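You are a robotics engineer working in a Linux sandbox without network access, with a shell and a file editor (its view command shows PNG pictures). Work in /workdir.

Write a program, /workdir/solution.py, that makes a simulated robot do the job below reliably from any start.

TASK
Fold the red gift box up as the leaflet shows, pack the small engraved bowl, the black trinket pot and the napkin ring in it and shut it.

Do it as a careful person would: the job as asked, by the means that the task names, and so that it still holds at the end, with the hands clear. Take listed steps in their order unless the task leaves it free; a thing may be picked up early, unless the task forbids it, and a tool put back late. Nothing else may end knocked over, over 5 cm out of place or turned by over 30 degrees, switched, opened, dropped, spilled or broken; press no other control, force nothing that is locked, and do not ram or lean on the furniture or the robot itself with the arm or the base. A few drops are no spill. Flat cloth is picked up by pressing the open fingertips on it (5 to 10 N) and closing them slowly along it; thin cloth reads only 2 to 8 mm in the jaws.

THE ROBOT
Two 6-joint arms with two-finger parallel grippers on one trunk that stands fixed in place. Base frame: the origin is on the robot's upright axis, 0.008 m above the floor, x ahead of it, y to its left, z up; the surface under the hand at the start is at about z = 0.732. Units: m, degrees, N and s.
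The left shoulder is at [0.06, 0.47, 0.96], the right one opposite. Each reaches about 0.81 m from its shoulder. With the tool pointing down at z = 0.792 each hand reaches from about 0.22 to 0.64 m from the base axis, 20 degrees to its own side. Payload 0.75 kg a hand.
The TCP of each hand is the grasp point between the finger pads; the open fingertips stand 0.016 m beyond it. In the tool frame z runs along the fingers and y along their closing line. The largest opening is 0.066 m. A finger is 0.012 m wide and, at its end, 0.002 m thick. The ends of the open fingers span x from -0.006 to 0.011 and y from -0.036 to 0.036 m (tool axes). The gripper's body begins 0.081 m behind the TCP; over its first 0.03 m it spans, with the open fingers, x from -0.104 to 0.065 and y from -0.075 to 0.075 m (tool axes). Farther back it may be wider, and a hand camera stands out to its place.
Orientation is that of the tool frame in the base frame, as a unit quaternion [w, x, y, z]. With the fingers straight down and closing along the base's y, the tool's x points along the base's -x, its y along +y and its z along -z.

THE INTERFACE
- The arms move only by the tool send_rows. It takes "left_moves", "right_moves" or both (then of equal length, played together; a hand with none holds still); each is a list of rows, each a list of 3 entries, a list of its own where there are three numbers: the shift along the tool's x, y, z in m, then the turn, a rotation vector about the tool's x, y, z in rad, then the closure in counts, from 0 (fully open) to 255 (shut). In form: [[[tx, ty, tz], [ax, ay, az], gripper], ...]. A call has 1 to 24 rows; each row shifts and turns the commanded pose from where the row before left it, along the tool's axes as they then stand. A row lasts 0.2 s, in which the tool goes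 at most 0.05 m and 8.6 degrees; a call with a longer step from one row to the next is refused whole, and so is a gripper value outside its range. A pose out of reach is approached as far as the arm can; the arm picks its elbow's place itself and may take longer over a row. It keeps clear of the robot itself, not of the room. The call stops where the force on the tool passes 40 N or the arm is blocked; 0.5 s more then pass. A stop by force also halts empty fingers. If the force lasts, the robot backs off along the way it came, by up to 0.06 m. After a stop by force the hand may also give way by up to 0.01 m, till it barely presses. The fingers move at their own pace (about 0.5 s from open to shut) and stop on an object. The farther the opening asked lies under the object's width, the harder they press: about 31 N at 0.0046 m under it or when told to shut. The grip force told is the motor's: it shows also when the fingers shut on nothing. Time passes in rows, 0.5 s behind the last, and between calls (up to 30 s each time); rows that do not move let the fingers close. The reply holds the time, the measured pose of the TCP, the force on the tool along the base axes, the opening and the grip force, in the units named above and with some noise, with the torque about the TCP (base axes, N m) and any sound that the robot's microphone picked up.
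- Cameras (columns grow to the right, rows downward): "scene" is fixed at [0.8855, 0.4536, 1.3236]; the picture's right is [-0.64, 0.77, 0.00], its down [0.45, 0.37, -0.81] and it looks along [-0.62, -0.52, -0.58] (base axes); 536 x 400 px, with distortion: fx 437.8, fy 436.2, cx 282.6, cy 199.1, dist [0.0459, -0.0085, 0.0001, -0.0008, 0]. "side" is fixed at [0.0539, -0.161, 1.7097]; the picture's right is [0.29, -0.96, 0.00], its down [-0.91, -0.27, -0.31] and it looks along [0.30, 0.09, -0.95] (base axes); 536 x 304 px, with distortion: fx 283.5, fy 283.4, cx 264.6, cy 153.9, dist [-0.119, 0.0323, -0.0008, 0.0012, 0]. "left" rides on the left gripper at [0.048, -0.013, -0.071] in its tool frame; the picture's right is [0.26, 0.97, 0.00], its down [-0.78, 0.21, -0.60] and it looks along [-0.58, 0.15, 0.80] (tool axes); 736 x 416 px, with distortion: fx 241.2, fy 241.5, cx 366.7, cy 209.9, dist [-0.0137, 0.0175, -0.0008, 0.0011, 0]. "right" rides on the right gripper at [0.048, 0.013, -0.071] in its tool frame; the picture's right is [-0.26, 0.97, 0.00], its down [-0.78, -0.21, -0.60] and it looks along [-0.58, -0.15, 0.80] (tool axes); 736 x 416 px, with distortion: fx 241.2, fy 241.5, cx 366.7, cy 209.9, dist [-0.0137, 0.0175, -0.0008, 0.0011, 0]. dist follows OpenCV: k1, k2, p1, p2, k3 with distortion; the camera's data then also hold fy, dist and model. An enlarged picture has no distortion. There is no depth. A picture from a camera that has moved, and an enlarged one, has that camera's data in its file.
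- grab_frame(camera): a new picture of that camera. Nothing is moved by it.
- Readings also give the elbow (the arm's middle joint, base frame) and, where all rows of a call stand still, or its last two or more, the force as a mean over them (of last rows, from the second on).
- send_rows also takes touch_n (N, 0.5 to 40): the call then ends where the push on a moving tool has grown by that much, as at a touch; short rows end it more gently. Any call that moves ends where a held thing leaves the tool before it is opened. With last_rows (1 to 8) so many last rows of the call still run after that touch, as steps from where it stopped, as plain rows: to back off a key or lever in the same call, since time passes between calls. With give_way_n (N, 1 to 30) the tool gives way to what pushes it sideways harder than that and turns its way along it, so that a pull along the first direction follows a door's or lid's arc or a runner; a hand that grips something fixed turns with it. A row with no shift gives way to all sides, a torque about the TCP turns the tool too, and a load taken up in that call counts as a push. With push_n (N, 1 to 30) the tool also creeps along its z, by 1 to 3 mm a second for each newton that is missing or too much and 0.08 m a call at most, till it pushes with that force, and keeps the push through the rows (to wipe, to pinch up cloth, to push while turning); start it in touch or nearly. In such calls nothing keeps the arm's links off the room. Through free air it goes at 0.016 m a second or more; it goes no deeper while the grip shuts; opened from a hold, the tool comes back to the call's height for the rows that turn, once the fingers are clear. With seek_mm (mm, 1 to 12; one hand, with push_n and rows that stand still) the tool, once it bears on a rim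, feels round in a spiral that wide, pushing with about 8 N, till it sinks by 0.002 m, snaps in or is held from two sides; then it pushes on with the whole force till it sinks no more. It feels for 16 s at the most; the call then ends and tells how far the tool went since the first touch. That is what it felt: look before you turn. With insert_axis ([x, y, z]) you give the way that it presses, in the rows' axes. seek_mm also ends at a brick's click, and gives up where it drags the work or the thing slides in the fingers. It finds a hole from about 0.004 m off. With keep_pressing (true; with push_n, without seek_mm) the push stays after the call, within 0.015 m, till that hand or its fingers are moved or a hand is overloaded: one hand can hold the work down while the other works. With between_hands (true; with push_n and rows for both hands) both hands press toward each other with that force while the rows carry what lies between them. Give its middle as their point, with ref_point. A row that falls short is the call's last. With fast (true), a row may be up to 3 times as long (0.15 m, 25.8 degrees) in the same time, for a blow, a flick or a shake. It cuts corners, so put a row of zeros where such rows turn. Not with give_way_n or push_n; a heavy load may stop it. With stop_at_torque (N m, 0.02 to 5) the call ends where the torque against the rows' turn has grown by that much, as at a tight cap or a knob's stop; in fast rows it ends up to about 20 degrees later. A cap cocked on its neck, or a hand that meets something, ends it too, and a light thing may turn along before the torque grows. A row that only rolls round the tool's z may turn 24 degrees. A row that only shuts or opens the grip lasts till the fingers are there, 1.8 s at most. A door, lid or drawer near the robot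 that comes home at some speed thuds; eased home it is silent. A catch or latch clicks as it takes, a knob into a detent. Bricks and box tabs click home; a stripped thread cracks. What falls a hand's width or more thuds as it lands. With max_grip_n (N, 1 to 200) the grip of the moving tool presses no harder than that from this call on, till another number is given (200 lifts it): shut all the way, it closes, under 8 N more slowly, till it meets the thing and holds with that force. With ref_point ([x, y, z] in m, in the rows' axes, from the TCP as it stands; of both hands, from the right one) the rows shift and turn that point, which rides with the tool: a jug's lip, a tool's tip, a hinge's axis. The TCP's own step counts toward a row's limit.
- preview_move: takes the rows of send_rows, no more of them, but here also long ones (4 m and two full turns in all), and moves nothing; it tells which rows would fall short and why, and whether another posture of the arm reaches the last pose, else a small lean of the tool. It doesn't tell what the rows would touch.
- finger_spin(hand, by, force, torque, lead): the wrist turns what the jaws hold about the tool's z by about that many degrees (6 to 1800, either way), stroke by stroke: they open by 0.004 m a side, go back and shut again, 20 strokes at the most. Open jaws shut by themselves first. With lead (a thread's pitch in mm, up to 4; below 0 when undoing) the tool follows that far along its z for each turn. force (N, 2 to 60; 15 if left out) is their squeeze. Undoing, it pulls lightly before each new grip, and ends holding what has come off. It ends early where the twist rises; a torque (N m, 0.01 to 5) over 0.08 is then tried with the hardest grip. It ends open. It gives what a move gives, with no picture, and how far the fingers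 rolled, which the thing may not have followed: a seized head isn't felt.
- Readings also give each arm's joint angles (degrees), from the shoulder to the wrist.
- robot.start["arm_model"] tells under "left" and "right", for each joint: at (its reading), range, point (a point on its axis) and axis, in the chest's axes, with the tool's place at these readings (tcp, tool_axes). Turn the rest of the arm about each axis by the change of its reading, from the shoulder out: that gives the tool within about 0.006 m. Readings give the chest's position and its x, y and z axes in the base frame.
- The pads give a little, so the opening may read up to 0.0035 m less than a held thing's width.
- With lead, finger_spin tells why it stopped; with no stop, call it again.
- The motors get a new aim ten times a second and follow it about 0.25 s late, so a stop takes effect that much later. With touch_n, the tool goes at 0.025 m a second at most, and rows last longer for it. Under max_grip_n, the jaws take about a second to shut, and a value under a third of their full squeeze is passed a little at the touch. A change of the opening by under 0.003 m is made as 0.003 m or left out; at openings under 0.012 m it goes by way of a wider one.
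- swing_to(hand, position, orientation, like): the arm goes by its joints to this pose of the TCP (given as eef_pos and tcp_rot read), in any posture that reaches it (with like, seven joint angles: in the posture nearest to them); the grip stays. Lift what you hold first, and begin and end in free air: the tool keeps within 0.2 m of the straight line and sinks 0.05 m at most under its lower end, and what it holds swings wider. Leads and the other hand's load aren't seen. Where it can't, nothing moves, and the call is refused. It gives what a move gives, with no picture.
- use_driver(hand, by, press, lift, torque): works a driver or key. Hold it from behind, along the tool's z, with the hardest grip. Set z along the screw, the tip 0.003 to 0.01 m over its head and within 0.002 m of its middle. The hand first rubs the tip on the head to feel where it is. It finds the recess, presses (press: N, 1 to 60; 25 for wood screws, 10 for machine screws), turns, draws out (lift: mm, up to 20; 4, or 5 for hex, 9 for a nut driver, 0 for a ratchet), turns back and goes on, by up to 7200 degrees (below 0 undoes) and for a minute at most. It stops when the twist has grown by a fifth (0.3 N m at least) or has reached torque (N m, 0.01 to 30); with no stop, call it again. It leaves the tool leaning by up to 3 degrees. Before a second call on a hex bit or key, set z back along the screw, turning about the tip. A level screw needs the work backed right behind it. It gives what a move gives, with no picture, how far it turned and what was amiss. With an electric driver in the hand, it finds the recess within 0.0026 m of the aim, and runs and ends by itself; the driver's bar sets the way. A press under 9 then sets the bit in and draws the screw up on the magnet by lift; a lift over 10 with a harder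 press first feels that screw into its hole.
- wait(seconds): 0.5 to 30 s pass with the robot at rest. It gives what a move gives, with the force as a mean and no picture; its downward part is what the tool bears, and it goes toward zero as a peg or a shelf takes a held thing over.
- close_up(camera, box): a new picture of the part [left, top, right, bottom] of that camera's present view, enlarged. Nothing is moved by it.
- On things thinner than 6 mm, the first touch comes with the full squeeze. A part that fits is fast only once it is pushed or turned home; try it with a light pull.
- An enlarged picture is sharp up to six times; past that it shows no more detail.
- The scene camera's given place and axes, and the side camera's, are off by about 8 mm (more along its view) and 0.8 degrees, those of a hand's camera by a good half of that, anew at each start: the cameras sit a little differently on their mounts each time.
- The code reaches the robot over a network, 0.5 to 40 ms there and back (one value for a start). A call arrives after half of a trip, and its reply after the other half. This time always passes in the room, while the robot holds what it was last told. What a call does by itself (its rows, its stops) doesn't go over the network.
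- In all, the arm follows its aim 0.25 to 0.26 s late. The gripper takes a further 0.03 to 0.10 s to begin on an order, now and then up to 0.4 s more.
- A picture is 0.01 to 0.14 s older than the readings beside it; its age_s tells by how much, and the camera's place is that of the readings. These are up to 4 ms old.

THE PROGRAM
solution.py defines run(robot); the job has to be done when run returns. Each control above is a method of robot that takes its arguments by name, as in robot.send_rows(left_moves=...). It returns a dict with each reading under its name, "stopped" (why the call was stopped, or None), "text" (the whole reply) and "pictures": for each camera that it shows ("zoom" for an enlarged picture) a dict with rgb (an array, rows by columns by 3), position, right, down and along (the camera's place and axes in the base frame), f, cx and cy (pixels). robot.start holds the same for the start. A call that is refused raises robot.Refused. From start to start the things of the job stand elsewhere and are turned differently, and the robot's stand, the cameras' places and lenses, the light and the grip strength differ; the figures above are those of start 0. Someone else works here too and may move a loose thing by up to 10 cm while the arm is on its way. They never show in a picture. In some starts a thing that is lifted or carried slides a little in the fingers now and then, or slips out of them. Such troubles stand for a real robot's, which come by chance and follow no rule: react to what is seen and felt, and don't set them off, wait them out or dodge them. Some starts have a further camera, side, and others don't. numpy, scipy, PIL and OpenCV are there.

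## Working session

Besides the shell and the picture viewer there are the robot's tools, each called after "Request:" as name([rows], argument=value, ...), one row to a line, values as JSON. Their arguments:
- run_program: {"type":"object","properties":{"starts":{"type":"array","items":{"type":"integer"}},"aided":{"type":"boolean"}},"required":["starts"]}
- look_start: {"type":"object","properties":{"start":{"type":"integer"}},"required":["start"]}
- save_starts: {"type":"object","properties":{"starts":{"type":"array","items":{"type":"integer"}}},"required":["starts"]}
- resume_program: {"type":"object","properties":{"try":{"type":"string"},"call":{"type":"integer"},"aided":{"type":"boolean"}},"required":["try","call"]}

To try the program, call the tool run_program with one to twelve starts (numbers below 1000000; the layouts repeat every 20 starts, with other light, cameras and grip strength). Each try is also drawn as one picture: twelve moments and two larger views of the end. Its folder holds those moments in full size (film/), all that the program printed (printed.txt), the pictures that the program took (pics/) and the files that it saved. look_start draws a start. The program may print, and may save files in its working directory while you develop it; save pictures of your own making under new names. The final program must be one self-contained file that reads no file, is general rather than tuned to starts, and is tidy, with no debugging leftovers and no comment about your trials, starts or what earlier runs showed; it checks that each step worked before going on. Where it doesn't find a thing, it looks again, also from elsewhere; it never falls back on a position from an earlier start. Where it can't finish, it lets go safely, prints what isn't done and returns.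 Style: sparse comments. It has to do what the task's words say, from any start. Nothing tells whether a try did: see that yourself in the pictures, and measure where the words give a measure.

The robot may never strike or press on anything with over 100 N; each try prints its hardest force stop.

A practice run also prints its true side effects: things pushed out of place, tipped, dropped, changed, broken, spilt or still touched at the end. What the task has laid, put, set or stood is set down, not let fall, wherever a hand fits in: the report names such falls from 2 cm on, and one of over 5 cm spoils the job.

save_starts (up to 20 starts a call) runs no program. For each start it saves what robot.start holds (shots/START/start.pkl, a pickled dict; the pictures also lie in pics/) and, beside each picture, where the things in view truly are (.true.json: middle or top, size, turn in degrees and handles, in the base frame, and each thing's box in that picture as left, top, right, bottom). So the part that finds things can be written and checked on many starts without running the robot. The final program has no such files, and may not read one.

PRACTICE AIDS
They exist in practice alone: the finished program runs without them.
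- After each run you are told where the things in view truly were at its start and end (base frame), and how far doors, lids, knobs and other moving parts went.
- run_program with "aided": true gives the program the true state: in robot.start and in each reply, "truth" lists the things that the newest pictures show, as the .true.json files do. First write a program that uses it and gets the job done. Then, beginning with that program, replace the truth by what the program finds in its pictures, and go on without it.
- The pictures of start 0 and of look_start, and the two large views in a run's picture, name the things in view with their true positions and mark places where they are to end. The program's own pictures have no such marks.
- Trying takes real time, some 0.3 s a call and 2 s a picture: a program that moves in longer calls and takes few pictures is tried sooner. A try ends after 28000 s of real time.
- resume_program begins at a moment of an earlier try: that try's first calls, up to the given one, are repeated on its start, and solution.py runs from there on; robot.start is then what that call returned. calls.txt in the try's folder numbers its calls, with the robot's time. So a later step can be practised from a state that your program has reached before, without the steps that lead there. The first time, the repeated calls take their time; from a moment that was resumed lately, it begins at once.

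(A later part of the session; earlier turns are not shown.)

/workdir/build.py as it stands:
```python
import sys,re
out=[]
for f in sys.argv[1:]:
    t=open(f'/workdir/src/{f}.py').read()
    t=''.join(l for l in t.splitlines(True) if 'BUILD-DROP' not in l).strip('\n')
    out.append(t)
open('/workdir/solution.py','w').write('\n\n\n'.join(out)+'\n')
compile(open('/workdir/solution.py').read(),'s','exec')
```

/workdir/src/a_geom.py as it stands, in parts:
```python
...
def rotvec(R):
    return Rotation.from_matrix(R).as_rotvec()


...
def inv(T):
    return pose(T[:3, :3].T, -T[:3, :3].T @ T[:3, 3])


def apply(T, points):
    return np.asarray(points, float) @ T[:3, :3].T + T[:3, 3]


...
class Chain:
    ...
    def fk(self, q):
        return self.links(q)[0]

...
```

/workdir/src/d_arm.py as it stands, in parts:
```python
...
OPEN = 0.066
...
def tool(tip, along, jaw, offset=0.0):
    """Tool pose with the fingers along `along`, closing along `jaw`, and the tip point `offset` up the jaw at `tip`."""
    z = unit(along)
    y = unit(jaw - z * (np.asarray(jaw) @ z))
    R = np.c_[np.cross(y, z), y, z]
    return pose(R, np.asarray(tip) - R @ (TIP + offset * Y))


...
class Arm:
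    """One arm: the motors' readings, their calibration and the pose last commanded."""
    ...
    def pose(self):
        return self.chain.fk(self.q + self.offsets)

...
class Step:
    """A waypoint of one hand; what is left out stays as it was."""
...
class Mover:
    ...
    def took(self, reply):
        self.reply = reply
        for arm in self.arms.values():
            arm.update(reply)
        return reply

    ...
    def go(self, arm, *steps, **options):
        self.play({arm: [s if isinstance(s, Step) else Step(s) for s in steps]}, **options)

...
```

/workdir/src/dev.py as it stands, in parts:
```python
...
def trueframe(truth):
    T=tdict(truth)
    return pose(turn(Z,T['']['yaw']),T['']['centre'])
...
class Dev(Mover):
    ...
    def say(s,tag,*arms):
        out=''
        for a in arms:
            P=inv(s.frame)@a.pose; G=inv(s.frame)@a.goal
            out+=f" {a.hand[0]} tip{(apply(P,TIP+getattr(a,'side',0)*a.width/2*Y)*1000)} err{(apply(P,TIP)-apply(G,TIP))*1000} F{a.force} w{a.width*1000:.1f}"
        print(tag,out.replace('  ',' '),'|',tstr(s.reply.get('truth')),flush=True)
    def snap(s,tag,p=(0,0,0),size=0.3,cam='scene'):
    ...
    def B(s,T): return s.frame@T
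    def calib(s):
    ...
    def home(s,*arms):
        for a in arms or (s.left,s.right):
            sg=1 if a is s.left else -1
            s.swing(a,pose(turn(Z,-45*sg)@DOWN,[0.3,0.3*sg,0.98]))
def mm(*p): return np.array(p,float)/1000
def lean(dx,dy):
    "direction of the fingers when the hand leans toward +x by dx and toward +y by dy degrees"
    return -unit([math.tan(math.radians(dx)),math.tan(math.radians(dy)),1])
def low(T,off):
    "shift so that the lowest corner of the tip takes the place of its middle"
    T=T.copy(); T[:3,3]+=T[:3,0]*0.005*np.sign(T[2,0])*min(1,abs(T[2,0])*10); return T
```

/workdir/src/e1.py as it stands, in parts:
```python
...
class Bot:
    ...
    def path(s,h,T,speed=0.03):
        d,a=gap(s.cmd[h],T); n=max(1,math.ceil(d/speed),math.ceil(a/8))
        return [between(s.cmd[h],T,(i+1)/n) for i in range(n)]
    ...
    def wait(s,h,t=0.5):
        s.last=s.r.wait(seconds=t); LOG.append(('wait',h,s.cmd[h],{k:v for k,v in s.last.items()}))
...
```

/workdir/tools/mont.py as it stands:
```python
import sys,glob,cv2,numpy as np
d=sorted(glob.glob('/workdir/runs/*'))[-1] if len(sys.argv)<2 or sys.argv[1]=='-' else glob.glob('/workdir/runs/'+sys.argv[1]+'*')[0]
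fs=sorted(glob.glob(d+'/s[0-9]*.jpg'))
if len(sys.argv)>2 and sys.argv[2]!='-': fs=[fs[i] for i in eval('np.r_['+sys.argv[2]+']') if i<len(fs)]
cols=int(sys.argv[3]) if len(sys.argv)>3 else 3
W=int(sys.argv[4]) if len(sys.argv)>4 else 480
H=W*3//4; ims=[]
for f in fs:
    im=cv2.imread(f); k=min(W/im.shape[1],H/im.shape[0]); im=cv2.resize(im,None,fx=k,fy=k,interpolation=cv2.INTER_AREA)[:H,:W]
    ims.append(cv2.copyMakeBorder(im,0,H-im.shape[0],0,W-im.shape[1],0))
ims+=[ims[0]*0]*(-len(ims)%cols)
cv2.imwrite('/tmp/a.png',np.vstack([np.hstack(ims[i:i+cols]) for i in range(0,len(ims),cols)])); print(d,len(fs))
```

Request:
run_program(starts=[12], aided=true)

```text
start 12: the program crashed; ended at 67 s after 46 calls; force stops 0; side effects: bx box is still touched; picture: runs/015_start12/film.png
truly, at the start (base frame, m): red gift box middle [0.377, -0.009, 0.747], turned 2.0 degrees; small engraved bowl middle [0.304, -0.256, 0.758], turned -94.0 degrees; red gift box inside top [0.377, -0.007, 0.749], turned 2.0 degrees; black trinket pot middle [0.556, -0.155, 0.758], turned 83.0 degrees; napkin ring middle [0.416, -0.265, 0.757], turned -2.0 degrees; red gift box inner wall middle [0.383, -0.181, 0.747], turned to -0.0 degrees (shut 90.0, open 0.0); red gift box back wall middle [0.373, 0.105, 0.747], turned to -0.0 degrees (shut 90.0, open 0.0); red gift box left side middle [0.254, -0.013, 0.747], turned to 0.0 degrees (shut 90.0, open 0.0); red gift box wall top middle [0.382, -0.152, 0.747], turned to -0.0 degrees (shut 90.0, open 0.0); red gift box left back ear middle [0.25, 0.1, 0.747], turned to 0.0 degrees (shut 90.0, open 0.0); red gift box front wall middle [0.381, -0.122, 0.747], turned to -0.0 degrees (shut 90.0, open 0.0); red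 gift box right side middle [0.5, -0.004, 0.747], turned to 0.0 degrees (shut 90.0, open 0.0); red gift box right back ear middle [0.496, 0.108, 0.747], turned to 0.0 degrees (shut 90.0, open 0.0); red gift box left front ear middle [0.258, -0.125, 0.747], turned to -0.0 degrees (shut 90.0, open 0.0); red gift box right front ear middle [0.504, -0.117, 0.747], turned to -0.0 degrees (shut 90.0, open 0.0); red gift box lid middle [0.369, 0.213, 0.747], turned to 0.0 degrees (shut 90.0, open 0.0)
truly, at the end (base frame, m): red gift box middle [0.377, -0.01, 0.747], turned 2.0 degrees; small engraved bowl middle [0.304, -0.256, 0.758], turned -94.0 degrees; red gift box inside top [0.377, -0.008, 0.749], turned 2.0 degrees; black trinket pot middle [0.556, -0.155, 0.758], turned 83.0 degrees; napkin ring middle [0.416, -0.265, 0.757], turned -2.0 degrees; red gift box back wall middle [0.373, 0.103, 0.747], turned to 0.0 degrees (shut 90.0, open 0.0); red gift box right side middle [0.5, -0.006, 0.747], turned to 0.0 degrees (shut 90.0, open 0.0); red gift box left back ear middle [0.251, 0.099, 0.747], turned to 0.0 degrees (shut 90.0, open 0.0); red gift box right front ear middle [0.504, -0.118, 0.747], turned to 0.0 degrees (shut 90.0, open 0.0); red gift box left side middle [0.254, -0.014, 0.747], turned to 0.0 degrees (shut 90.0, open 0.0); red gift box front wall middle [0.381, -0.123, 0.747], turned to 0.0 degrees (shut 90.0, open 0.0); red gift box right back ear middle [0.496, 0.107, 0.747], turned to 0.0 degrees (shut 90.0, open 0.0); red gift box lid middle [0.37, 0.211, 0.747], turned to -0.0 degrees (shut 90.0, open 0.0); red gift box wall top middle [0.382, -0.153, 0.747], turned to 0.0 degrees (shut 90.0, open 0.0); red gift box left lid wing middle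 [0.257, 0.211, 0.747], turned to 0.0 degrees (shut 90.0, open 0.0); red gift box inner wall middle [0.383, -0.182, 0.747], turned to 0.0 degrees (shut 90.0, open 0.0)
truly, parts that move: red gift box inner wall turns from 90 (shut) to 0 (open) degrees: -0 at the start, -0 to -0 on the way, 0 at the end; red gift box back wall turns from 90 (shut) to 0 (open) degrees: -0 at the start, -0 to -0 on the way, 0 at the end; red gift box left side turns from 90 (shut) to 0 (open) degrees: 0 at the start, 0 to 0 on the way, 0 at the end; red gift box wall top turns from 90 (shut) to 0 (open) degrees: -0 at the start, -0 to -0 on the way, 0 at the end; red gift box left back ear turns from 90 (shut) to 0 (open) degrees: 0 at the start, 0 to 0 on the way, 0 at the end; red gift box front wall turns from 90 (shut) to 0 (open) degrees: -0 at the start, -0 to -0 on the way, 0 at the end; red gift box right side turns from 90 (shut) to 0 (open) degrees: 0 at the start, 0 to 0 on the way, 0 at the end; red gift box right back ear turns from 90 (shut) to 0 (open) degrees: 0 at the start, 0 to 0 on the way, 0 at the end
cal [3. 2. 5. 6. 4. 3. 3. 5. 5. 3. 3. 4.] [374.1  -5.4 745. ] [-0.2  0.4 -0.3 -0.3  1.9 -2.1] [-0.9  0.1  0.3  3.4  0.3  1.3]
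mounts [(array([ 1.4, -2.3,  6.4]), array([ 1.8, -2.2,  6.5])), (array([-3.6,  0.1,  2.7]), array([-3.2, -0.2,  2.8]))]
hold  l tip[-28.9 55.  5.8] err[ 1.1 -1.2 2.6] F[ 0.3 2.3 14.2] w0.0 |  box[378, -10, 747] y2 t0
down  r tip[156.4 -14.4  3.5] err[1.9 1.1 5.1] F[-1.7 -1.8 2.8] w66.0 |  box[378, -10, 747] y2 t0
close  r tip[149.4 -16.2  2.3] err[ 2.6 -0.4 3. ] F[-6.1 -5.7 2.6] w50.4 |  box[377, -10, 747] y2 t0
3  r tip[148.2 -13.7  9.2] err[1.8 1.7 5.3] F[13.8 10. -3.6] w50.0 |  box[377, -10, 747] y2 t0
6  r tip[145.5 -15.4  8.1] err[-0.7 -0.1 1.8] F[ 5.9 4.6 -3.4] w50.0 |  box[377, -10, 747] y2 t0
10  r tip[144.3 -16.1 10.1] err[-1.4 -0.7 0.5] F[10.9 8.9 -2.3] w50.0 |  box[377, -10, 747] y2 t0
20  r tip[143.1 -17.  18.2] err[-0.3 -1.5 0.1] F[11.7 9.8 -3.3] w50.0 |  box[377, -10, 747] y2 t0
35  r tip[138.8 -16.2 31.1] err[ 1.4 -0.8 1.3] F[12.5 9.8 -3.6] w50.0 |  box[377, -10, 747] y2 t0
50  r tip[129. -16.1 40.1] err[ 0.4 -0.6 0.7] F[10.9 7.9 -2.9] w50.0 |  box[377, -10, 747] y2 t0
top70  r tip[111.7 -17.1 41.5] err[ 0.8 -1.7 1. ] F[10.6 8.6 -1.4] w50.0 |  box[377, -10, 747] y2 t0
Traceback (most recent call last):
  File "solution.py", line 647, in run
    s.go(R,*[Step(F(42,th,w=.05),speed=.008) for th in range(top,50,-10)],Step(F(70,25,w=.05),speed=.008)); s.say('back',R)
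    ~~~~^^^^^^^^^^^^^^^^^^^^^^^^^^^^^^^^^^^^^^^^^^^^^^^^^^^^^^^^^^^^^^^^^^^^^^^^^^^^^^^^^^^^^^^^^^^^^^^^^^
  File "solution.py", line 373, in go
    self.play({arm: [s if isinstance(s, Step) else Step(s) for s in steps]}, **options)
    ~~~~~~~~~^^^^^^^^^^^^^^^^^^^^^^^^^^^^^^^^^^^^^^^^^^^^^^^^^^^^^^^^^^^^^^^^^^^^^^^^^^
  File "solution.py", line 356, in play
    commands[arm] = arm.lead_to(between(a, b, s), arm.press)
                    ~~~~~~~~~~~^^^^^^^^^^^^^^^^^^^^^^^^^^^^^
  File "solution.py", line 296, in lead_to
    raise Failed(f"the {self.hand} arm can't reach {np.round(T[:3, 3], 3)}")
<run_path>.Failed: the right arm can't reach [ 0.5 -0.   0.8]
```

```bash
cd /workdir && cat > src/x.py <<'E'
def run(robot):
    s=Dev(robot); s.frame=trueframe(robot.start['truth']); L,R=s.left,s.right
    s.home(); out=[]
    def raw(a,qs):
        rows=[]
        for q in qs:
            T=a.chain.fk(q); r=inv(a.command)@T; a.command=T; rows.append([r[:3,3].tolist(),rotvec(r[:3,:3]).tolist(),0])
        s.took(robot.send_rows(**{a.hand+'_moves':rows})); out.append((tag,qs[-1].copy(),a.q.copy(),a.force,s.reply['text']))
    for name,T in (('far',tool(mm(120,-20,70),lean(8,-35),-X)),('near',tool(mm(0,-200,70),lean(0,-5),-X))):
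        s.go(R,s.B(T)); q0=R.aim.copy()
        for j in (1,2):
            tag=(name,j)
            for d in np.r_[0:2.6:.13,2.6:-2.6:-.13,-2.6:0:.26]: raw(R,[q0+d*np.eye(6)[j]])
        tag=(name,'all')
        for d in np.r_[0:2:.1,2:-2:-.1]: raw(R,[q0+d*np.array([1,0,0,1,1,1])])
    pickle.dump(out,open('fr.pkl','wb'))
E
python3 build.py a_geom b_model c_vision d_arm e_track dev x
```

```text
(no output)
```

Request:
run_program(starts=[12], aided=true)

```text
start 12: the program ran to its end; ended at 303 s after 404 calls; force stops 0; side effects: none; picture: runs/016_start12/film.png
truly, at the start (base frame, m): red gift box middle [0.377, -0.009, 0.747], turned 2.0 degrees; small engraved bowl middle [0.304, -0.256, 0.758], turned -94.0 degrees; red gift box inside top [0.377, -0.007, 0.749], turned 2.0 degrees; black trinket pot middle [0.556, -0.155, 0.758], turned 83.0 degrees; napkin ring middle [0.416, -0.265, 0.757], turned -2.0 degrees; red gift box inner wall middle [0.383, -0.181, 0.747], turned to -0.0 degrees (shut 90.0, open 0.0); red gift box back wall middle [0.373, 0.105, 0.747], turned to -0.0 degrees (shut 90.0, open 0.0); red gift box left side middle [0.254, -0.013, 0.747], turned to 0.0 degrees (shut 90.0, open 0.0); red gift box wall top middle [0.382, -0.152, 0.747], turned to -0.0 degrees (shut 90.0, open 0.0); red gift box left back ear middle [0.25, 0.1, 0.747], turned to 0.0 degrees (shut 90.0, open 0.0); red gift box front wall middle [0.381, -0.122, 0.747], turned to -0.0 degrees (shut 90.0, open 0.0); red gift box right side middle [0.5, -0.004, 0.747], turned to 0.0 degrees (shut 90.0, open 0.0); red gift box right back ear middle [0.496, 0.108, 0.747], turned to 0.0 degrees (shut 90.0, open 0.0); red gift box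 left front ear middle [0.258, -0.125, 0.747], turned to -0.0 degrees (shut 90.0, open 0.0); red gift box right front ear middle [0.504, -0.117, 0.747], turned to -0.0 degrees (shut 90.0, open 0.0); red gift box lid middle [0.369, 0.213, 0.747], turned to 0.0 degrees (shut 90.0, open 0.0)
truly, at the end (base frame, m): red gift box middle [0.377, -0.009, 0.747], turned 2.0 degrees; small engraved bowl middle [0.304, -0.256, 0.758], turned -94.0 degrees; red gift box inside top [0.377, -0.007, 0.749], turned 2.0 degrees; black trinket pot middle [0.556, -0.155, 0.758], turned 83.0 degrees; napkin ring middle [0.416, -0.265, 0.757], turned -2.0 degrees; red gift box inner wall middle [0.383, -0.181, 0.747], turned to -0.0 degrees (shut 90.0, open 0.0); red gift box wall top middle [0.382, -0.152, 0.747], turned to -0.0 degrees (shut 90.0, open 0.0); red gift box front wall middle [0.381, -0.122, 0.747], turned to -0.0 degrees (shut 90.0, open 0.0); red gift box right front ear middle [0.504, -0.117, 0.747], turned to -0.0 degrees (shut 90.0, open 0.0); red gift box left front ear middle [0.258, -0.125, 0.747], turned to -0.0 degrees (shut 90.0, open 0.0); red gift box lid flap middle [0.366, 0.316, 0.747], turned to 0.0 degrees (shut 90.0, open 0.0); red gift box left lid wing middle [0.257, 0.212, 0.747], turned to 0.0 degrees (shut 90.0, open 0.0); red gift box lid middle [0.369, 0.213, 0.747], turned to 0.0 degrees (shut 90.0, open 0.0); red gift box right side middle [0.5, -0.004, 0.747], turned to 0.0 degrees (shut 90.0, open 0.0); red gift box left side middle [0.254, -0.013, 0.747], turned to 0.0 degrees (shut 90.0, open 0.0); red gift box right lid wing middle [0.482, 0.22, 0.747], turned to 0.0 degrees (shut 90.0, open 0.0)
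truly, parts that move: red gift box inner wall turns from 90 (shut) to 0 (open) degrees: -0 at the start, -0 to -0 on the way, -0 at the end; red gift box back wall turns from 90 (shut) to 0 (open) degrees: -0 at the start, -0 to -0 on the way, -0 at the end; red gift box left side turns from 90 (shut) to 0 (open) degrees: 0 at the start, 0 to 0 on the way, 0 at the end; red gift box wall top turns from 90 (shut) to 0 (open) degrees: -0 at the start, -0 to -0 on the way, -0 at the end; red gift box left back ear turns from 90 (shut) to 0 (open) degrees: 0 at the start, 0 to 0 on the way, 0 at the end; red gift box front wall turns from 90 (shut) to 0 (open) degrees: -0 at the start, -0 to -0 on the way, -0 at the end; red gift box right side turns from 90 (shut) to 0 (open) degrees: 0 at the start, 0 to 0 on the way, 0 at the end; red gift box right back ear turns from 90 (shut) to 0 (open) degrees: 0 at the start, 0 to 0 on the way, 0 at the end
```

```bash
cd /workdir && cat > tools/plot.py <<'E'
import cv2,numpy as np
COL=[(200,0,0),(0,140,0),(0,0,220),(180,0,180),(0,150,200),(120,120,0),(0,0,0),(120,120,120)]
def panel(series,title='',W=520,H=380):
    im=np.full((H,W,3),255,'uint8'); xs=np.concatenate([s[0] for s in series]); ys=np.concatenate([s[1] for s in series])
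    x0,x1,y0,y1=xs.min(),xs.max()+1e-9,ys.min(),ys.max()+1e-9
    f=lambda x,y:(int(45+(x-x0)/(x1-x0)*(W-55)),int(H-25-(y-y0)/(y1-y0)*(H-50)))
    for t in np.linspace(0,1,5):
        y=y0+t*(y1-y0);x=x0+t*(x1-x0); cv2.line(im,f(x0,y),f(x1,y),(225,)*3);cv2.line(im,f(x,y0),f(x,y1),(225,)*3)
        cv2.putText(im,f'{y:.3g}',(0,f(x0,y)[1]),0,.38,0);cv2.putText(im,f'{x:.3g}',(f(x,y0)[0]-15,H-8),0,.38,0)
    for k,(x,y) in enumerate(series):
        p=[f(*a) for a in zip(x,y)]; cv2.polylines(im,[np.array(p)],False,COL[k%8],1,16)
        for a in p: cv2.circle(im,a,2,COL[k%8],-1)
    cv2.putText(im,str(title),(50,16),0,.5,0); return im
def grid(ps,cols=3):
    ps=ps+[ps[0]*0]*(-len(ps)%cols); cv2.imwrite('/tmp/a.png',np.vstack([np.hstack(ps[i:i+cols]) for i in range(0,len(ps),cols)]))
E
python3 - <<'E'
import sys,pickle,glob; sys.path.insert(0,'tools')
from plot import *
o=pickle.load(open(sorted(glob.glob('runs/*/fr.pkl'))[-1],'rb')); ps=[]
for tag in dict.fromkeys(x[0] for x in o):
    c=np.array([x[1] for x in o if x[0]==tag]);q=np.array([x[2] for x in o if x[0]==tag])
    js=[0,3,4,5] if tag[1]=='all' else [tag[1]]
    ps.append(panel([(c[:,j]-c[0,j],c[:,j]-q[:,j]) for j in js],f'{tag} lag vs cmd {c[0].round()}'))
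grid(ps)
E
```

```text
(no output)
```

View /tmp/a.png

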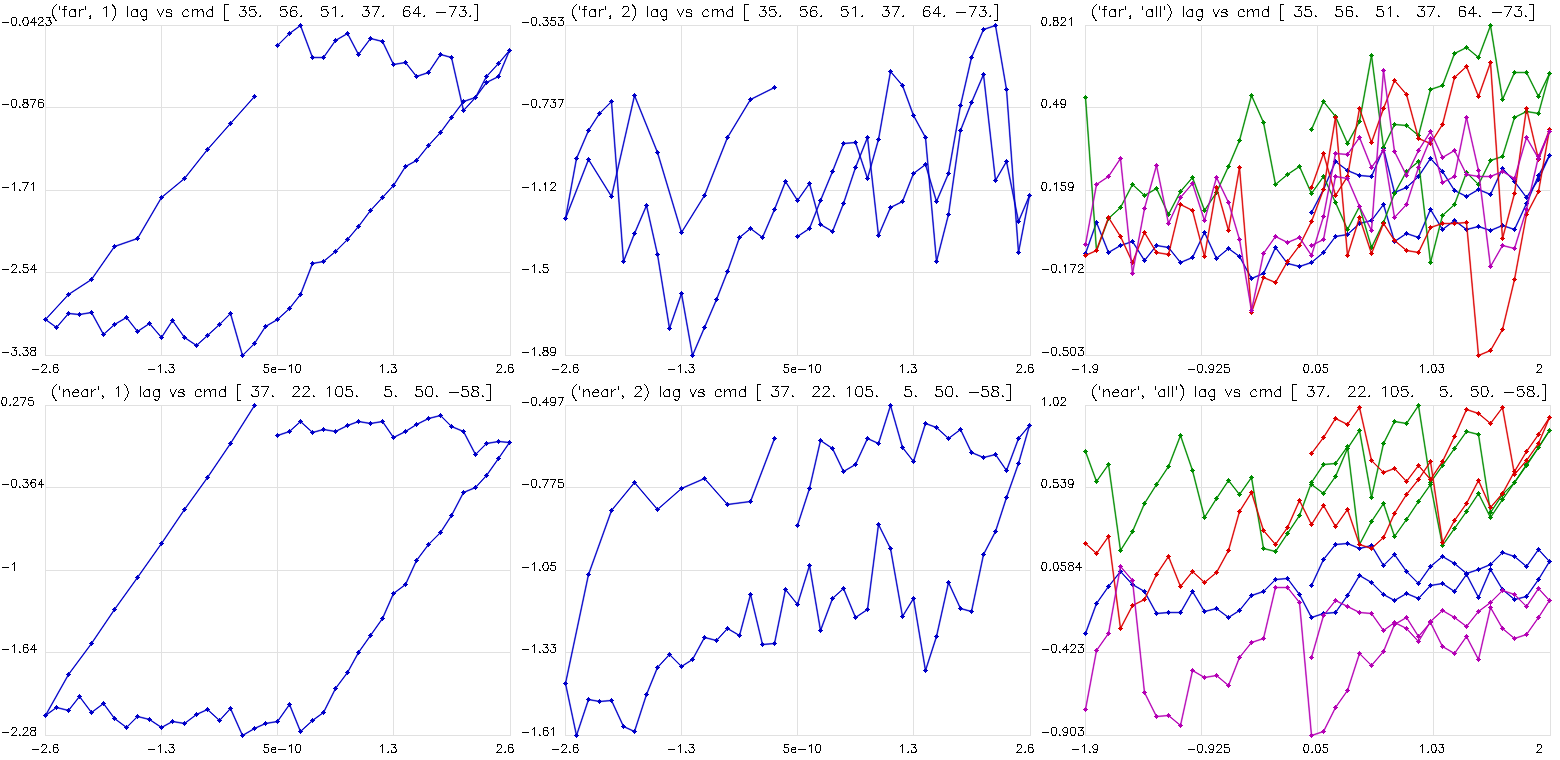

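```bash
cd /workdir && cat > /tmp/t.py <<'E'
import sys,pickle,glob,re; sys.path[:0]=['tools','src']
from plot import *
from dev import *
np.set_printoptions(precision=2)
o=pickle.load(open(sorted(glob.glob('runs/*/fr.pkl'))[-1],'rb')); ps=[]
st=pickle.load(open('shots/12/start.pkl','rb')); a=Arm(st,'right')
jr=lambda t:np.array(eval(re.search(r'right_joint angles: (.*)',t)[1]))[a.chain.real]
for tag in (('far',2),('near',1),('near','all')):
    r=[x for x in o if x[0]==tag]; c=np.array([x[1] for x in r]);q=np.array([x[2] for x in r]); j=np.array([jr(x[4]) for x in r]); n=np.arange(len(r))
    print(tag,'q-j',(q-j).mean(0),(q-j).std(0))
    ps.append(panel([(n,c[:,k]-j[:,k]) for k in range(6)],f'{tag} joint lag'))
    e=np.array([(a.chain.fk(x)-a.chain.fk(y))[:3,3]*1000 for x,y in zip(q,c)])
    ps.append(panel([(n,e[:,k]) for k in range(3)],'cart err'))
    e=np.degrees([rotvec(a.chain.fk(x)[:3,:3]@a.chain.fk(y)[:3,:3].T) for x,y in zip(q,c)])
    ps.append(panel([(n,e[:,k]) for k in range(3)],'rot err'))
grid(ps); print(o[100][4])
E
python3 /tmp/t.py
```

```text
('far', 2) q-j [-0.01 -0.    0.02  0.02 -0.02 -0.02] [0.03 0.05 0.11 0.06 0.1  0.07]
('near', 1) q-j [-0.01  0.   -0.01  0.   -0.01 -0.03] [0.04 0.04 0.05 0.07 0.07 0.09]
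('near', 'all') q-j [-0.01 -0.   -0.   -0.    0.02 -0.02] [0.04 0.05 0.06 0.08 0.08 0.1 ]
clock: 81.5
left_eef_pos: [0.2996, 0.2993, 0.9719]
left_tcp_rot: [-0.016, 0.38, 0.925, 0.004]
left_force: [3.4, -3.8, 1.1]
left_wrist_torque: [0.05, 0.13, 0.03]
left_width: 0.066
left_grip_force: 0.0
left_joint angles: [35.5, -8.2, 0.0, 116.4, -0.1, 73.8, -9.2]
left_elbow: [0.0731, 0.461, 1.2652]
right_eef_pos: [0.4901, -0.0402, 0.8115]
right_tcp_rot: [-0.144, 0.696, -0.654, -0.258]
right_force: [-5.0, -3.1, 1.5]
right_wrist_torque: [-0.01, 0.03, -0.01]
right_width: 0.066
right_grip_force: 0.0
right_joint angles: [34.8, 56.2, 0.0, 53.4, 36.6, 64.2, -73.3]
right_elbow: [0.292, -0.3092, 1.0771]
right joints allow a turn about the tool's z of: [240.0, -100.0]
chest position: [-0.0001, 0.0, 0.96]
chest axes: [[1.0, 0.0, 0.0], [0.0, 1.0, 0.0], [0.0, 0.0, 1.0]]
```

View /tmp/a.png

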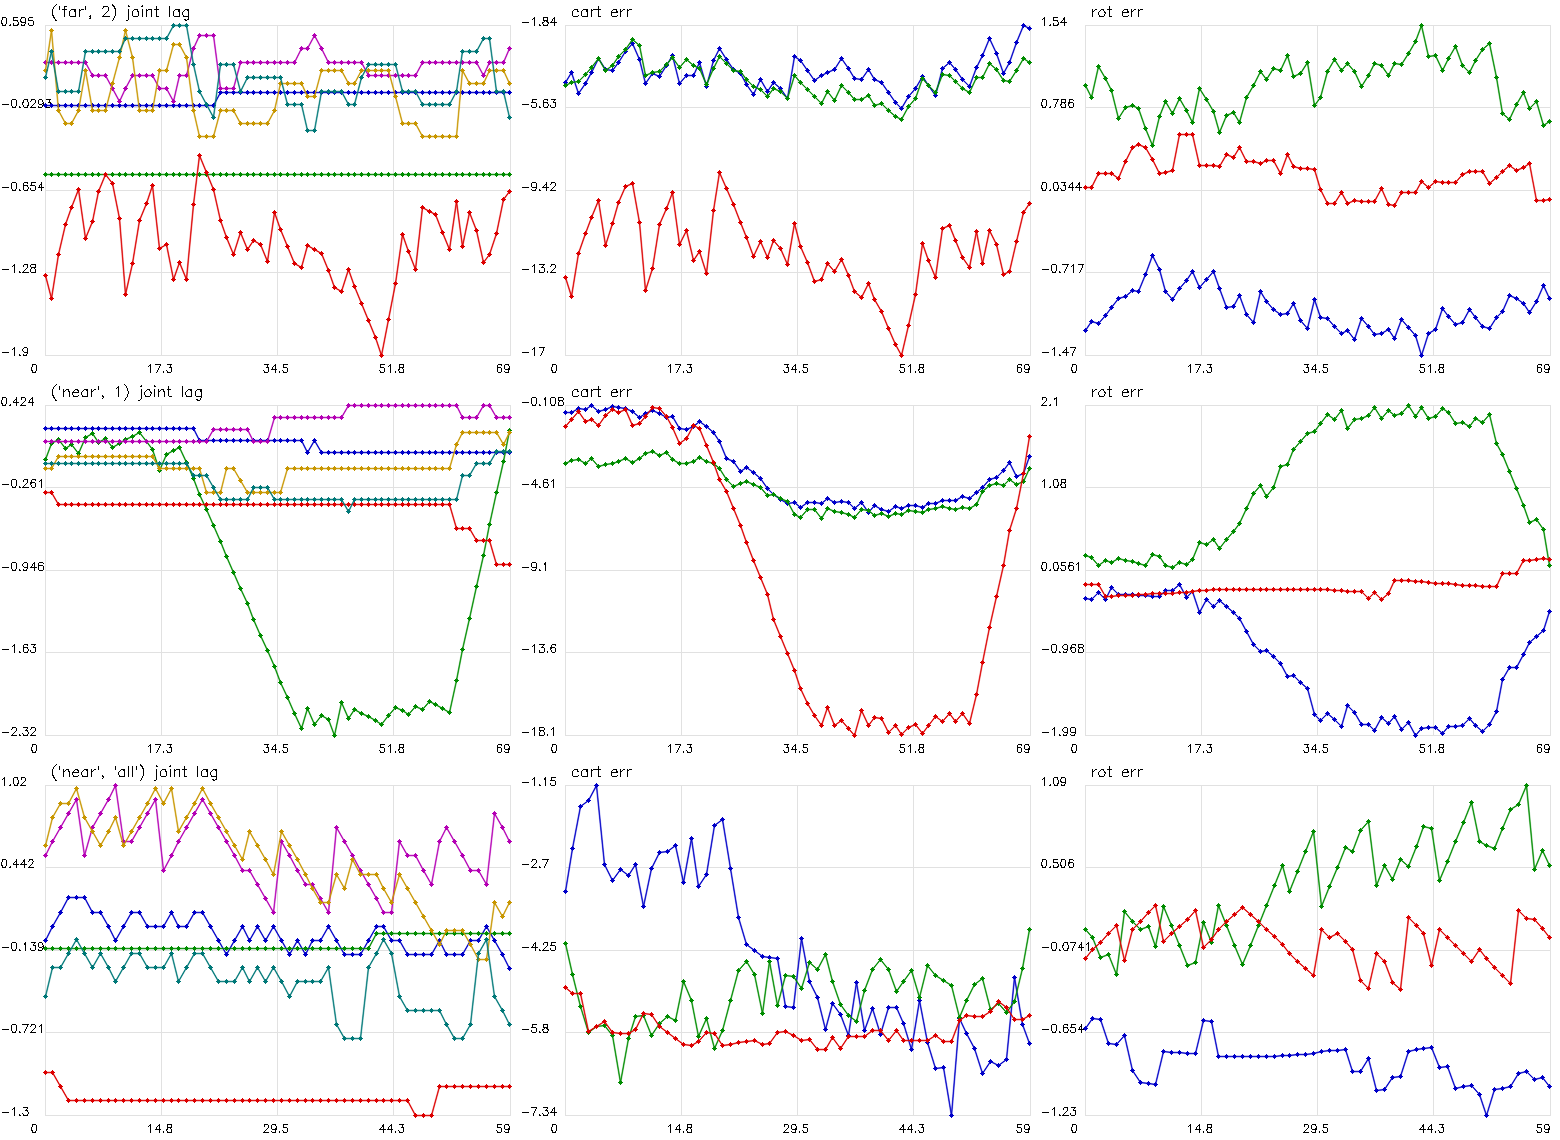

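```bash
cd /workdir && cat >> src/dev.py <<'E'
def lowest(s,a):
    P=inv(s.frame)@a.pose; w=a.width/2
    return apply(P,[[x,y,.016] for x in(.0075,-.0025) for y in(w,-w)])[:,2].min()
def land(s,a,z0,extra=0.003):
    "lower the goal until the tip stays put near height z0"
    hs=[lowest(s,a)]; still=0
    for i in range(20):
        s.go(a,Step(pose(None,-Z*(0.0015 if hs[-1]<z0+.004 else hs[-1]-z0-.002))@a.goal)); hs.append(lowest(s,a))
        still=still+.0015 if hs[-2]-hs[-1]<.0003 and hs[-1]<z0+.002 else 0
        if still>=extra-1e-9: break
    print('land',np.array(hs)*1000,a.force)
E
cat > src/x.py <<'E'
def run(robot):
    s=Dev(robot); s.calib(); L,R=s.left,s.right; R.side=-1
    H=lambda z:s.B(low(tool(mm(-30,60,z),lean(-5,40),X),0))
    s.go(L,Step(H(80),opening=0),H(10)); land(s,L,.0016,.006); s.say('hold',L)
    def F(r,th,dz=0,w=OPEN,tilt=8):
        p=mm(96.5+r*math.cos(math.radians(th)),-30,r*math.sin(math.radians(th))-1.+dz)
        return s.B(low(tool(p,lean(tilt,-42),-X,-w/2),0))
    s.go(R,F(58,0,80),F(58,0,10)); land(s,R,-.0016); s.say('down',R); s.snap('down',cam='right')
    s.go(R,Step(opening=.046),Step()); s.say('close',R); s.snap('in',cam='right')
    for th in (3,6,10,20,35,50):
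        s.go(R,Step(F(48,th,w=.046),speed=.003),Step()); s.say(th,R)
        if th in(10,35): s.snap(th,(.13,-.02,.02),.15); s.snap(th,cam='right')
    for top in (70,90,110,130,150,170):
        s.go(R,*[Step(F(42,th,w=.046),speed=.008) for th in range(60,top+1,10)],Step()); s.say(f'top{top}',R)
        if top in(90,150): s.snap(top,(.1,-.02,.02),.2)
        s.go(R,*[Step(F(42,th,w=.046),speed=.008) for th in range(top,50,-10)],Step(F(60,25,w=.046),speed=.008)); s.say('back',R)
    s.took(robot.wait(seconds=30)); s.say('wait',R)
    s.go(R,F(60,25,60)); s.go(L,Step(H(80),force=[0,0,0]))
E
python3 build.py a_geom b_model c_vision d_arm e_track dev x
```

```text
(no output)
```

Request:
run_program(starts=[12], aided=true)

```text
start 12: the program ran to its end; ended at 139 s after 73 calls; force stops 0; side effects: none; picture: runs/017_start12/film.png
truly, at the start (base frame, m): red gift box middle [0.377, -0.009, 0.747], turned 2.0 degrees; small engraved bowl middle [0.304, -0.256, 0.758], turned -94.0 degrees; red gift box inside top [0.377, -0.007, 0.749], turned 2.0 degrees; black trinket pot middle [0.556, -0.155, 0.758], turned 83.0 degrees; napkin ring middle [0.416, -0.265, 0.757], turned -2.0 degrees; red gift box inner wall middle [0.383, -0.181, 0.747], turned to -0.0 degrees (shut 90.0, open 0.0); red gift box back wall middle [0.373, 0.105, 0.747], turned to -0.0 degrees (shut 90.0, open 0.0); red gift box left side middle [0.254, -0.013, 0.747], turned to 0.0 degrees (shut 90.0, open 0.0); red gift box wall top middle [0.382, -0.152, 0.747], turned to -0.0 degrees (shut 90.0, open 0.0); red gift box left back ear middle [0.25, 0.1, 0.747], turned to 0.0 degrees (shut 90.0, open 0.0); red gift box front wall middle [0.381, -0.122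, 0.747], turned to -0.0 degrees (shut 90.0, open 0.0); red gift box right side middle [0.5, -0.004, 0.747], turned to 0.0 degrees (shut 90.0, open 0.0); red gift box right back ear middle [0.496, 0.108, 0.747], turned to 0.0 degrees (shut 90.0, open 0.0); red gift box left front ear middle [0.258, -0.125, 0.747], turned to -0.0 degrees (shut 90.0, open 0.0); red gift box right front ear middle [0.504, -0.117, 0.747], turned to -0.0 degrees (shut 90.0, open 0.0); red gift box lid middle [0.369, 0.213, 0.747], turned to 0.0 degrees (shut 90.0, open 0.0)
truly, at the end (base frame, m): red gift box middle [0.378, -0.012, 0.747], turned 2.0 degrees; small engraved bowl middle [0.304, -0.256, 0.758], turned -94.0 degrees; red gift box inside top [0.377, -0.01, 0.749], turned 2.0 degrees; black trinket pot middle [0.556, -0.155, 0.758], turned 83.0 degrees; napkin ring middle [0.416, -0.265, 0.757], turned -2.0 degrees; red gift box back wall middle [0.374, 0.101, 0.747], turned to -0.0 degrees (shut 90.0, open 0.0); red gift box right side middle [0.501, -0.008, 0.747], turned to 0.0 degrees (shut 90.0, open 0.0); red gift box right front ear middle [0.504, -0.121, 0.747], turned to -0.0 degrees (shut 90.0, open 0.0); red gift box left back ear middle [0.251, 0.097, 0.747], turned to 0.0 degrees (shut 90.0, open 0.0); red gift box left side middle [0.254, -0.015, 0.747], turned to 0.0 degrees (shut 90.0, open 0.0); red gift box front wall middle [0.381, -0.125, 0.747], turned to 0.0 degrees (shut 90.0, open 0.0); red gift box right back ear middle [0.497, 0.104, 0.747], turned to 0.0 degrees (shut 90.0, open 0.0); red gift box lid middle [0.371, 0.209, 0.747], turned to 0.0 degrees (shut 90.0, open 0.0); red gift box wall top middle [0.382, -0.155, 0.747], turned to 0.0 degrees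 (shut 90.0, open 0.0); red gift box left lid wing middle [0.259, 0.21, 0.747], turned to 0.0 degrees (shut 90.0, open 0.0); red gift box inner wall middle [0.382, -0.184, 0.747], turned to -0.0 degrees (shut 90.0, open 0.0)
truly, parts that move: red gift box inner wall turns from 90 (shut) to 0 (open) degrees: -0 at the start, -0 to -0 on the way, -0 at the end; red gift box back wall turns from 90 (shut) to 0 (open) degrees: -0 at the start, -0 to -0 on the way, -0 at the end; red gift box left side turns from 90 (shut) to 0 (open) degrees: 0 at the start, 0 to 0 on the way, 0 at the end; red gift box wall top turns from 90 (shut) to 0 (open) degrees: -0 at the start, -0 to -0 on the way, 0 at the end; red gift box left back ear turns from 90 (shut) to 0 (open) degrees: 0 at the start, 0 to 0 on the way, 0 at the end; red gift box front wall turns from 90 (shut) to 0 (open) degrees: -0 at the start, -0 to -0 on the way, 0 at the end; red gift box right side turns from 90 (shut) to 0 (open) degrees: 0 at the start, 0 to 0.1 on the way, 0 at the end; red gift box right back ear turns from 90 (shut) to 0 (open) degrees: 0 at the start, 0 to 0 on the way, 0 at the end
4.] [374.3  -5.2 745.4] [-0.2  0.4 -0.3 -0.3  1.9 -2.1] [-0.9  0.1  0.2  3.4  0.4  1.2]
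mounts [(array([ 1.3, -2.3,  6.4]), array([ 1.8, -2.2,  6.5])), (array([-3.6,  0. ,  2.7]), array([-3.2, -0.2,  2.8]))]
land [9.7 3.9 3.1 3.1 3.  2.9 2.8] [-4.5  7.5 11.6]
hold  l tip[-28.  53.2  6.1] err[ 2. -2.9 6.5] F[-4.5 7.5 11.6] w0.0 |  box[379, -11, 747] y2 t0
land [ 9.6  2.8  0.2 -1.2 -1.3 -1.4] [-9.4 -7.8  7.8]
down  r tip[156.4 -27.3  2. ] err[ 2.1 -0.9 5.6] F[-9.4 -7.8 7.8] w65.5 |  box[379, -11, 747] y2 t0
close  r tip[149.8 -28.5  2. ] err[ 4.8 -1.5 4.7] F[-5.3 -5.4 4.1] w46.8 |  box[378, -12, 747] y2 t0
3  r tip[146.7 -27.9  5.5] err[ 1.9 -1.5 0.5] F[ 8.9 5.4 -3.4] w46.6 |  box[378, -12, 747] y2 t0
6  r tip[146.7 -27.8  8.1] err[ 2.2 -1.4 0.6] F[ 8.  4.6 -4.4] w46.6 |  box[378, -12, 747] y2 t0
10  r tip[145.7 -28.  11.1] err[ 1.7 -1.6 0.3] F[ 9.4 5.7 -4.2] w46.6 |  box[378, -12, 747] y2 t0
20  r tip[142.4 -26.1 19.8] err[0.5 0.1 1. ] F[ 9.8 5.2 -4. ] w46.6 |  box[378, -12, 747] y2 t0
35  r tip[137.5 -26.7 30.7] err[ 1.4 -0.3 0.7] F[ 8.8 5.5 -3.6] w46.6 |  box[378, -12, 747] y2 t0
50  r tip[128. -27.3 40.4] err[ 0.3 -1.  1.3] F[ 9.6 5.3 -4.3] w46.6 |  box[378, -12, 747] y2 t0
top70  r tip[111.2 -27.4 42.6] err[ 0.1 -1.  0.8] F[ 8.3 6.2 -3.3] w46.6 |  box[378, -12, 747] y2 t0
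back  r tip[151.3 -26.9 28.9] err[ 0.1 -0.6 1.2] F[-9.5 -4.9 1.4] w46.6 |  box[378, -12, 747] y2 t0
top90  r tip[ 96.4 -27.9 45.5] err[-0.4 -1.5 1.1] F[ 7.6 4.4 -3.3] w46.6 |  box[378, -12, 747] y2 t0
back  r tip[152.2 -28.  29.9] err[ 1. -1.8 2.1] F[-8.5 -5.2 1.2] w46.6 |  box[378, -12, 747] y2 t0
top110  r tip[ 82.5 -27.8 42.7] err[ 0.1 -1.6 0.9] F[ 7.5 4.9 -3.7] w46.6 |  box[378, -12, 747] y2 t0
back  r tip[151.7 -27.9 29.6] err[ 0.5 -1.6 1.8] F[-8.8 -5.1 1.7] w46.6 |  box[378, -12, 747] y2 t0
top130  r tip[ 70.4 -28.4 34.7] err[ 0.6 -2.1 0.2] F[ 7.2 4.5 -4.4] w46.6 |  box[378, -12, 747] y2 t0
back  r tip[150.4 -28.2 27.4] err[-0.8 -1.9 -0.3] F[-9.1 -5.3 1.7] w46.6 |  box[378, -12, 747] y2 t0
top150  r tip[ 59.5 -28.8 22.7] err[-0.9 -2.6 -0.6] F[2.4 0.6 2.6] w46.6 |  box[378, -12, 747] y2 t0
back  r tip[151.2 -28.6 28.1] err[ 0. -2.5 0.3] F[-8.7 -5.7 2.4] w46.6 |  box[378, -12, 747] y2 t0
top170  r tip[ 56.3 -27.2  9.5] err[ 0.8 -0.9 -0.1] F[0.9 0.8 2.1] w46.6 |  box[378, -12, 747] y2 t0
back  r tip[152.2 -28.1 28.9] err[ 1. -1.9 1.2] F[-8.7 -5.9 1.6] w46.6 |  box[378, -12, 747] y2 t0
wait  r tip[152.4 -28.1 28.6] err[ 1.2 -1.9 0.9] F[-9. -5.5 2.2] w46.6 |  box[378, -12, 747] y2 t0
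```

```bash
cd /workdir && python3 - <<'E'
import cv2,glob,numpy as np
d=sorted(glob.glob('runs/*'))[-1]
ims=[cv2.resize(cv2.imread(f'{d}/s00{i}.jpg')[90:260,220:450],None,fx=2.2,fy=2.2) for i in (0,1,3)]
cv2.imwrite('/tmp/a.png',np.hstack(ims))
E
```

```text
(no output)
```

View /tmp/a.png

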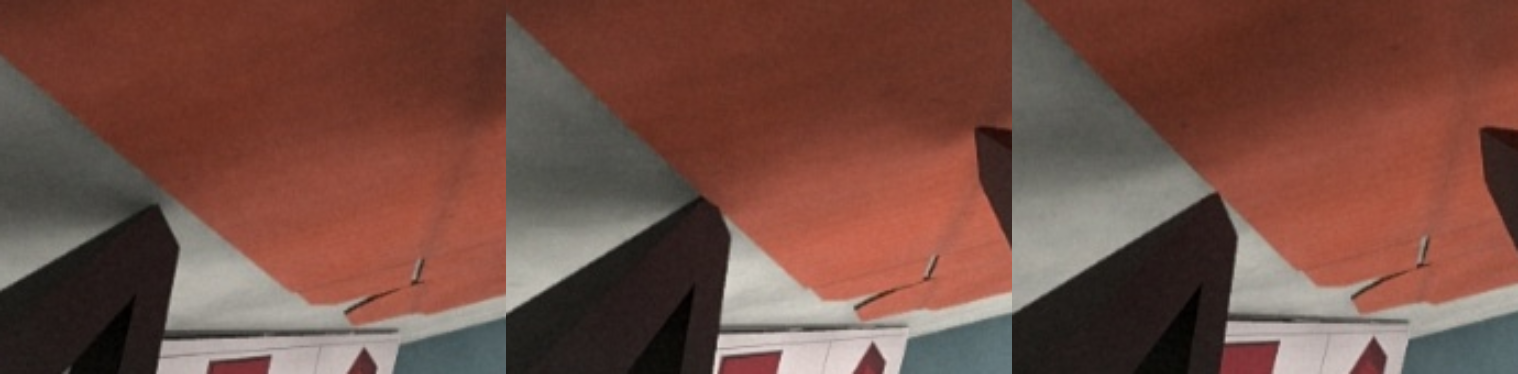

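```bash
cd /workdir && cat > src/x.py <<'E'
def run(robot):
    s=Dev(robot); s.calib(); L,R=s.left,s.right; L.side=1
    H=lambda z:s.B(low(tool(mm(0,70,z),lean(-10,-40),-X),0))
    s.go(R,Step(H(80),opening=0),H(10)); land(s,R,.0016,.006); s.say('hold',R)
    F=lambda y,z,w=OPEN,tilt=35:s.B(tool(mm(0,y,z),lean(0,tilt),Y,w/2))
    s.go(L,F(352,80),F(352,10)); land(s,L,-.0008,.0015); s.say('down',L); s.snap('down',cam='left')
    for w in (58,52,46,40,34,26,18,10):
        s.go(L,Step(opening=w/1000),Step()); s.say(w,L); s.snap(w,cam='left')
E
python3 build.py a_geom b_model c_vision d_arm e_track dev x
```

```text
(no output)
```

Request:
run_program(starts=[12], aided=true)

```text
start 12: the program ran to its end; ended at 69 s after 58 calls; force stops 0; side effects: bx box is still touched; picture: runs/018_start12/film.png
truly, at the start (base frame, m): red gift box middle [0.377, -0.009, 0.747], turned 2.0 degrees; small engraved bowl middle [0.304, -0.256, 0.758], turned -94.0 degrees; red gift box inside top [0.377, -0.007, 0.749], turned 2.0 degrees; black trinket pot middle [0.556, -0.155, 0.758], turned 83.0 degrees; napkin ring middle [0.416, -0.265, 0.757], turned -2.0 degrees; red gift box inner wall middle [0.383, -0.181, 0.747], turned to -0.0 degrees (shut 90.0, open 0.0); red gift box back wall middle [0.373, 0.105, 0.747], turned to -0.0 degrees (shut 90.0, open 0.0); red gift box left side middle [0.254, -0.013, 0.747], turned to 0.0 degrees (shut 90.0, open 0.0); red gift box wall top middle [0.382, -0.152, 0.747], turned to -0.0 degrees (shut 90.0, open 0.0); red gift box left back ear middle [0.25, 0.1, 0.747], turned to 0.0 degrees (shut 90.0, open 0.0); red gift box front wall middle [0.381, -0.122, 0.747], turned to -0.0 degrees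 (shut 90.0, open 0.0); red gift box right side middle [0.5, -0.004, 0.747], turned to 0.0 degrees (shut 90.0, open 0.0); red gift box right back ear middle [0.496, 0.108, 0.747], turned to 0.0 degrees (shut 90.0, open 0.0); red gift box left front ear middle [0.258, -0.125, 0.747], turned to -0.0 degrees (shut 90.0, open 0.0); red gift box right front ear middle [0.504, -0.117, 0.747], turned to -0.0 degrees (shut 90.0, open 0.0); red gift box lid middle [0.369, 0.213, 0.747], turned to 0.0 degrees (shut 90.0, open 0.0)
truly, at the end (base frame, m): red gift box middle [0.378, -0.007, 0.747], turned 2.0 degrees; small engraved bowl middle [0.304, -0.256, 0.758], turned -94.0 degrees; red gift box inside top [0.378, -0.005, 0.749], turned 2.0 degrees; black trinket pot middle [0.556, -0.155, 0.758], turned 83.0 degrees; napkin ring middle [0.416, -0.265, 0.757], turned -2.0 degrees; red gift box lid flap middle [0.366, 0.318, 0.747], turned to -0.0 degrees (shut 90.0, open 0.0); red gift box back wall middle [0.374, 0.107, 0.747], turned to 0.0 degrees (shut 90.0, open 0.0); red gift box lid middle [0.37, 0.214, 0.747], turned to -0.0 degrees (shut 90.0, open 0.0); red gift box left back ear middle [0.251, 0.101, 0.747], turned to 0.0 degrees (shut 90.0, open 0.0); red gift box right back ear middle [0.497, 0.11, 0.747], turned to 0.0 degrees (shut 90.0, open 0.0); red gift box left side middle [0.255, -0.011, 0.747], turned to 0.0 degrees (shut 90.0, open 0.0); red gift box right side middle [0.501, -0.002, 0.747], turned to 0.0 degrees (shut 90.0, open 0.0); red gift box right lid wing middle [0.482, 0.222, 0.747], turned to 0.0 degrees (shut 90.0, open 0.0); red gift box left lid wing middle [0.257, 0.214, 0.747], turned to 0.0 degrees (shut 90.0, open 0.0); red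 gift box front wall middle [0.382, -0.12, 0.747], turned to 0.0 degrees (shut 90.0, open 0.0); red gift box wall top middle [0.383, -0.15, 0.747], turned to -0.0 degrees (shut 90.0, open 0.0)
truly, parts that move: red gift box inner wall turns from 90 (shut) to 0 (open) degrees: -0 at the start, -0 to -0 on the way, -0 at the end; red gift box back wall turns from 90 (shut) to 0 (open) degrees: -0 at the start, -0 to -0 on the way, 0 at the end; red gift box left side turns from 90 (shut) to 0 (open) degrees: 0 at the start, 0 to 0 on the way, 0 at the end; red gift box wall top turns from 90 (shut) to 0 (open) degrees: -0 at the start, -0 to -0 on the way, -0 at the end; red gift box left back ear turns from 90 (shut) to 0 (open) degrees: 0 at the start, 0 to 0 on the way, 0 at the end; red gift box front wall turns from 90 (shut) to 0 (open) degrees: -0 at the start, -0 to -0 on the way, 0 at the end; red gift box right side turns from 90 (shut) to 0 (open) degrees: 0 at the start, 0 to 0 on the way, 0 at the end; red gift box right back ear turns from 90 (shut) to 0 (open) degrees: 0 at the start, 0 to 0 on the way, 0 at the end
cal [2. 2. 5. 6. 4. 3. 3. 5. 5. 3. 2. 4.] [374.3  -5.2 745.2] [-0.2  0.4 -0.3 -0.3  1.9 -2.1] [-0.9  0.1  0.2  3.4  0.4  1.3]
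mounts [(array([ 1.3, -2.2,  6.4]), array([ 1.8, -2.2,  6.5])), (array([-3.6,  0.1,  2.7]), array([-3.2, -0.2,  2.8]))]
land [11.3  2.9  2.   1.2  1.4  1.3  1.   0.9] [-4.1 -7.4  9.1]
hold  r tip[ 0. 76.2 4.1] err[0. 2.4 7.6] F[-4.1 -7.4 9.1] w0.0 |  box[377, -7, 747] y2 t0
land [9.7 0.7 0.6] [-8.2  4.3 11.6]
down  l tip[ -2.2 353.2  0.6] err[-1.8 1.3 0.6] F[-8.2 4.3 11.6] w65.8 |  box[377, -7, 747] y2 t0
58  l tip[ -1.3 349.8  1.1] err[-1.1 1.2 -1.2] F[-3.4 0.4 2.6] w57.7 |  box[378, -7, 747] y2 t0
52  l tip[ -0.2 347.9  2.8] err[-0.  1.8 -1.4] F[-3.3 -0.1 1.9] w51.7 |  box[378, -7, 747] y2 t0
46  l tip[ -0. 345.9  4.2] err[ 0.1 2.2 -1.7] F[-3.2 0.8 2.6] w45.7 |  box[378, -7, 747] y2 t0
40  l tip[ 0.1 343.3  5.7] err[ 0.2 2. -2. ] F[-3.1 0.7 1.1] w39.7 |  box[378, -7, 747] y2 t0
34  l tip[ 1. 340.8  7.6] err[ 1.  2. -1.7] F[-2. -0.4 2.5] w33.7 |  box[378, -7, 747] y2 t0
26  l tip[ 0.8 337.6  9.7] err[ 0.8 2. -1.9] F[-2.3 0.  2.3] w25.7 |  box[378, -7, 747] y2 t0
18  l tip[ 0.8 334.3 12. ] err[ 0.8 2. -1.8] F[-3.1 0.1 1.1] w17.8 |  box[378, -7, 747] y2 t0
10  l tip[ 0.7 330.9 14.4] err[ 0.8 2. -1.8] F[-4.2 0.2 1.2] w9.4 |  box[378, -7, 747] y2 t0
```

```bash
cd /workdir && python3 tools/mont.py - 0,1,2,4,6,8 3 520
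```

```text
/workdir/runs/018_start12 6
```

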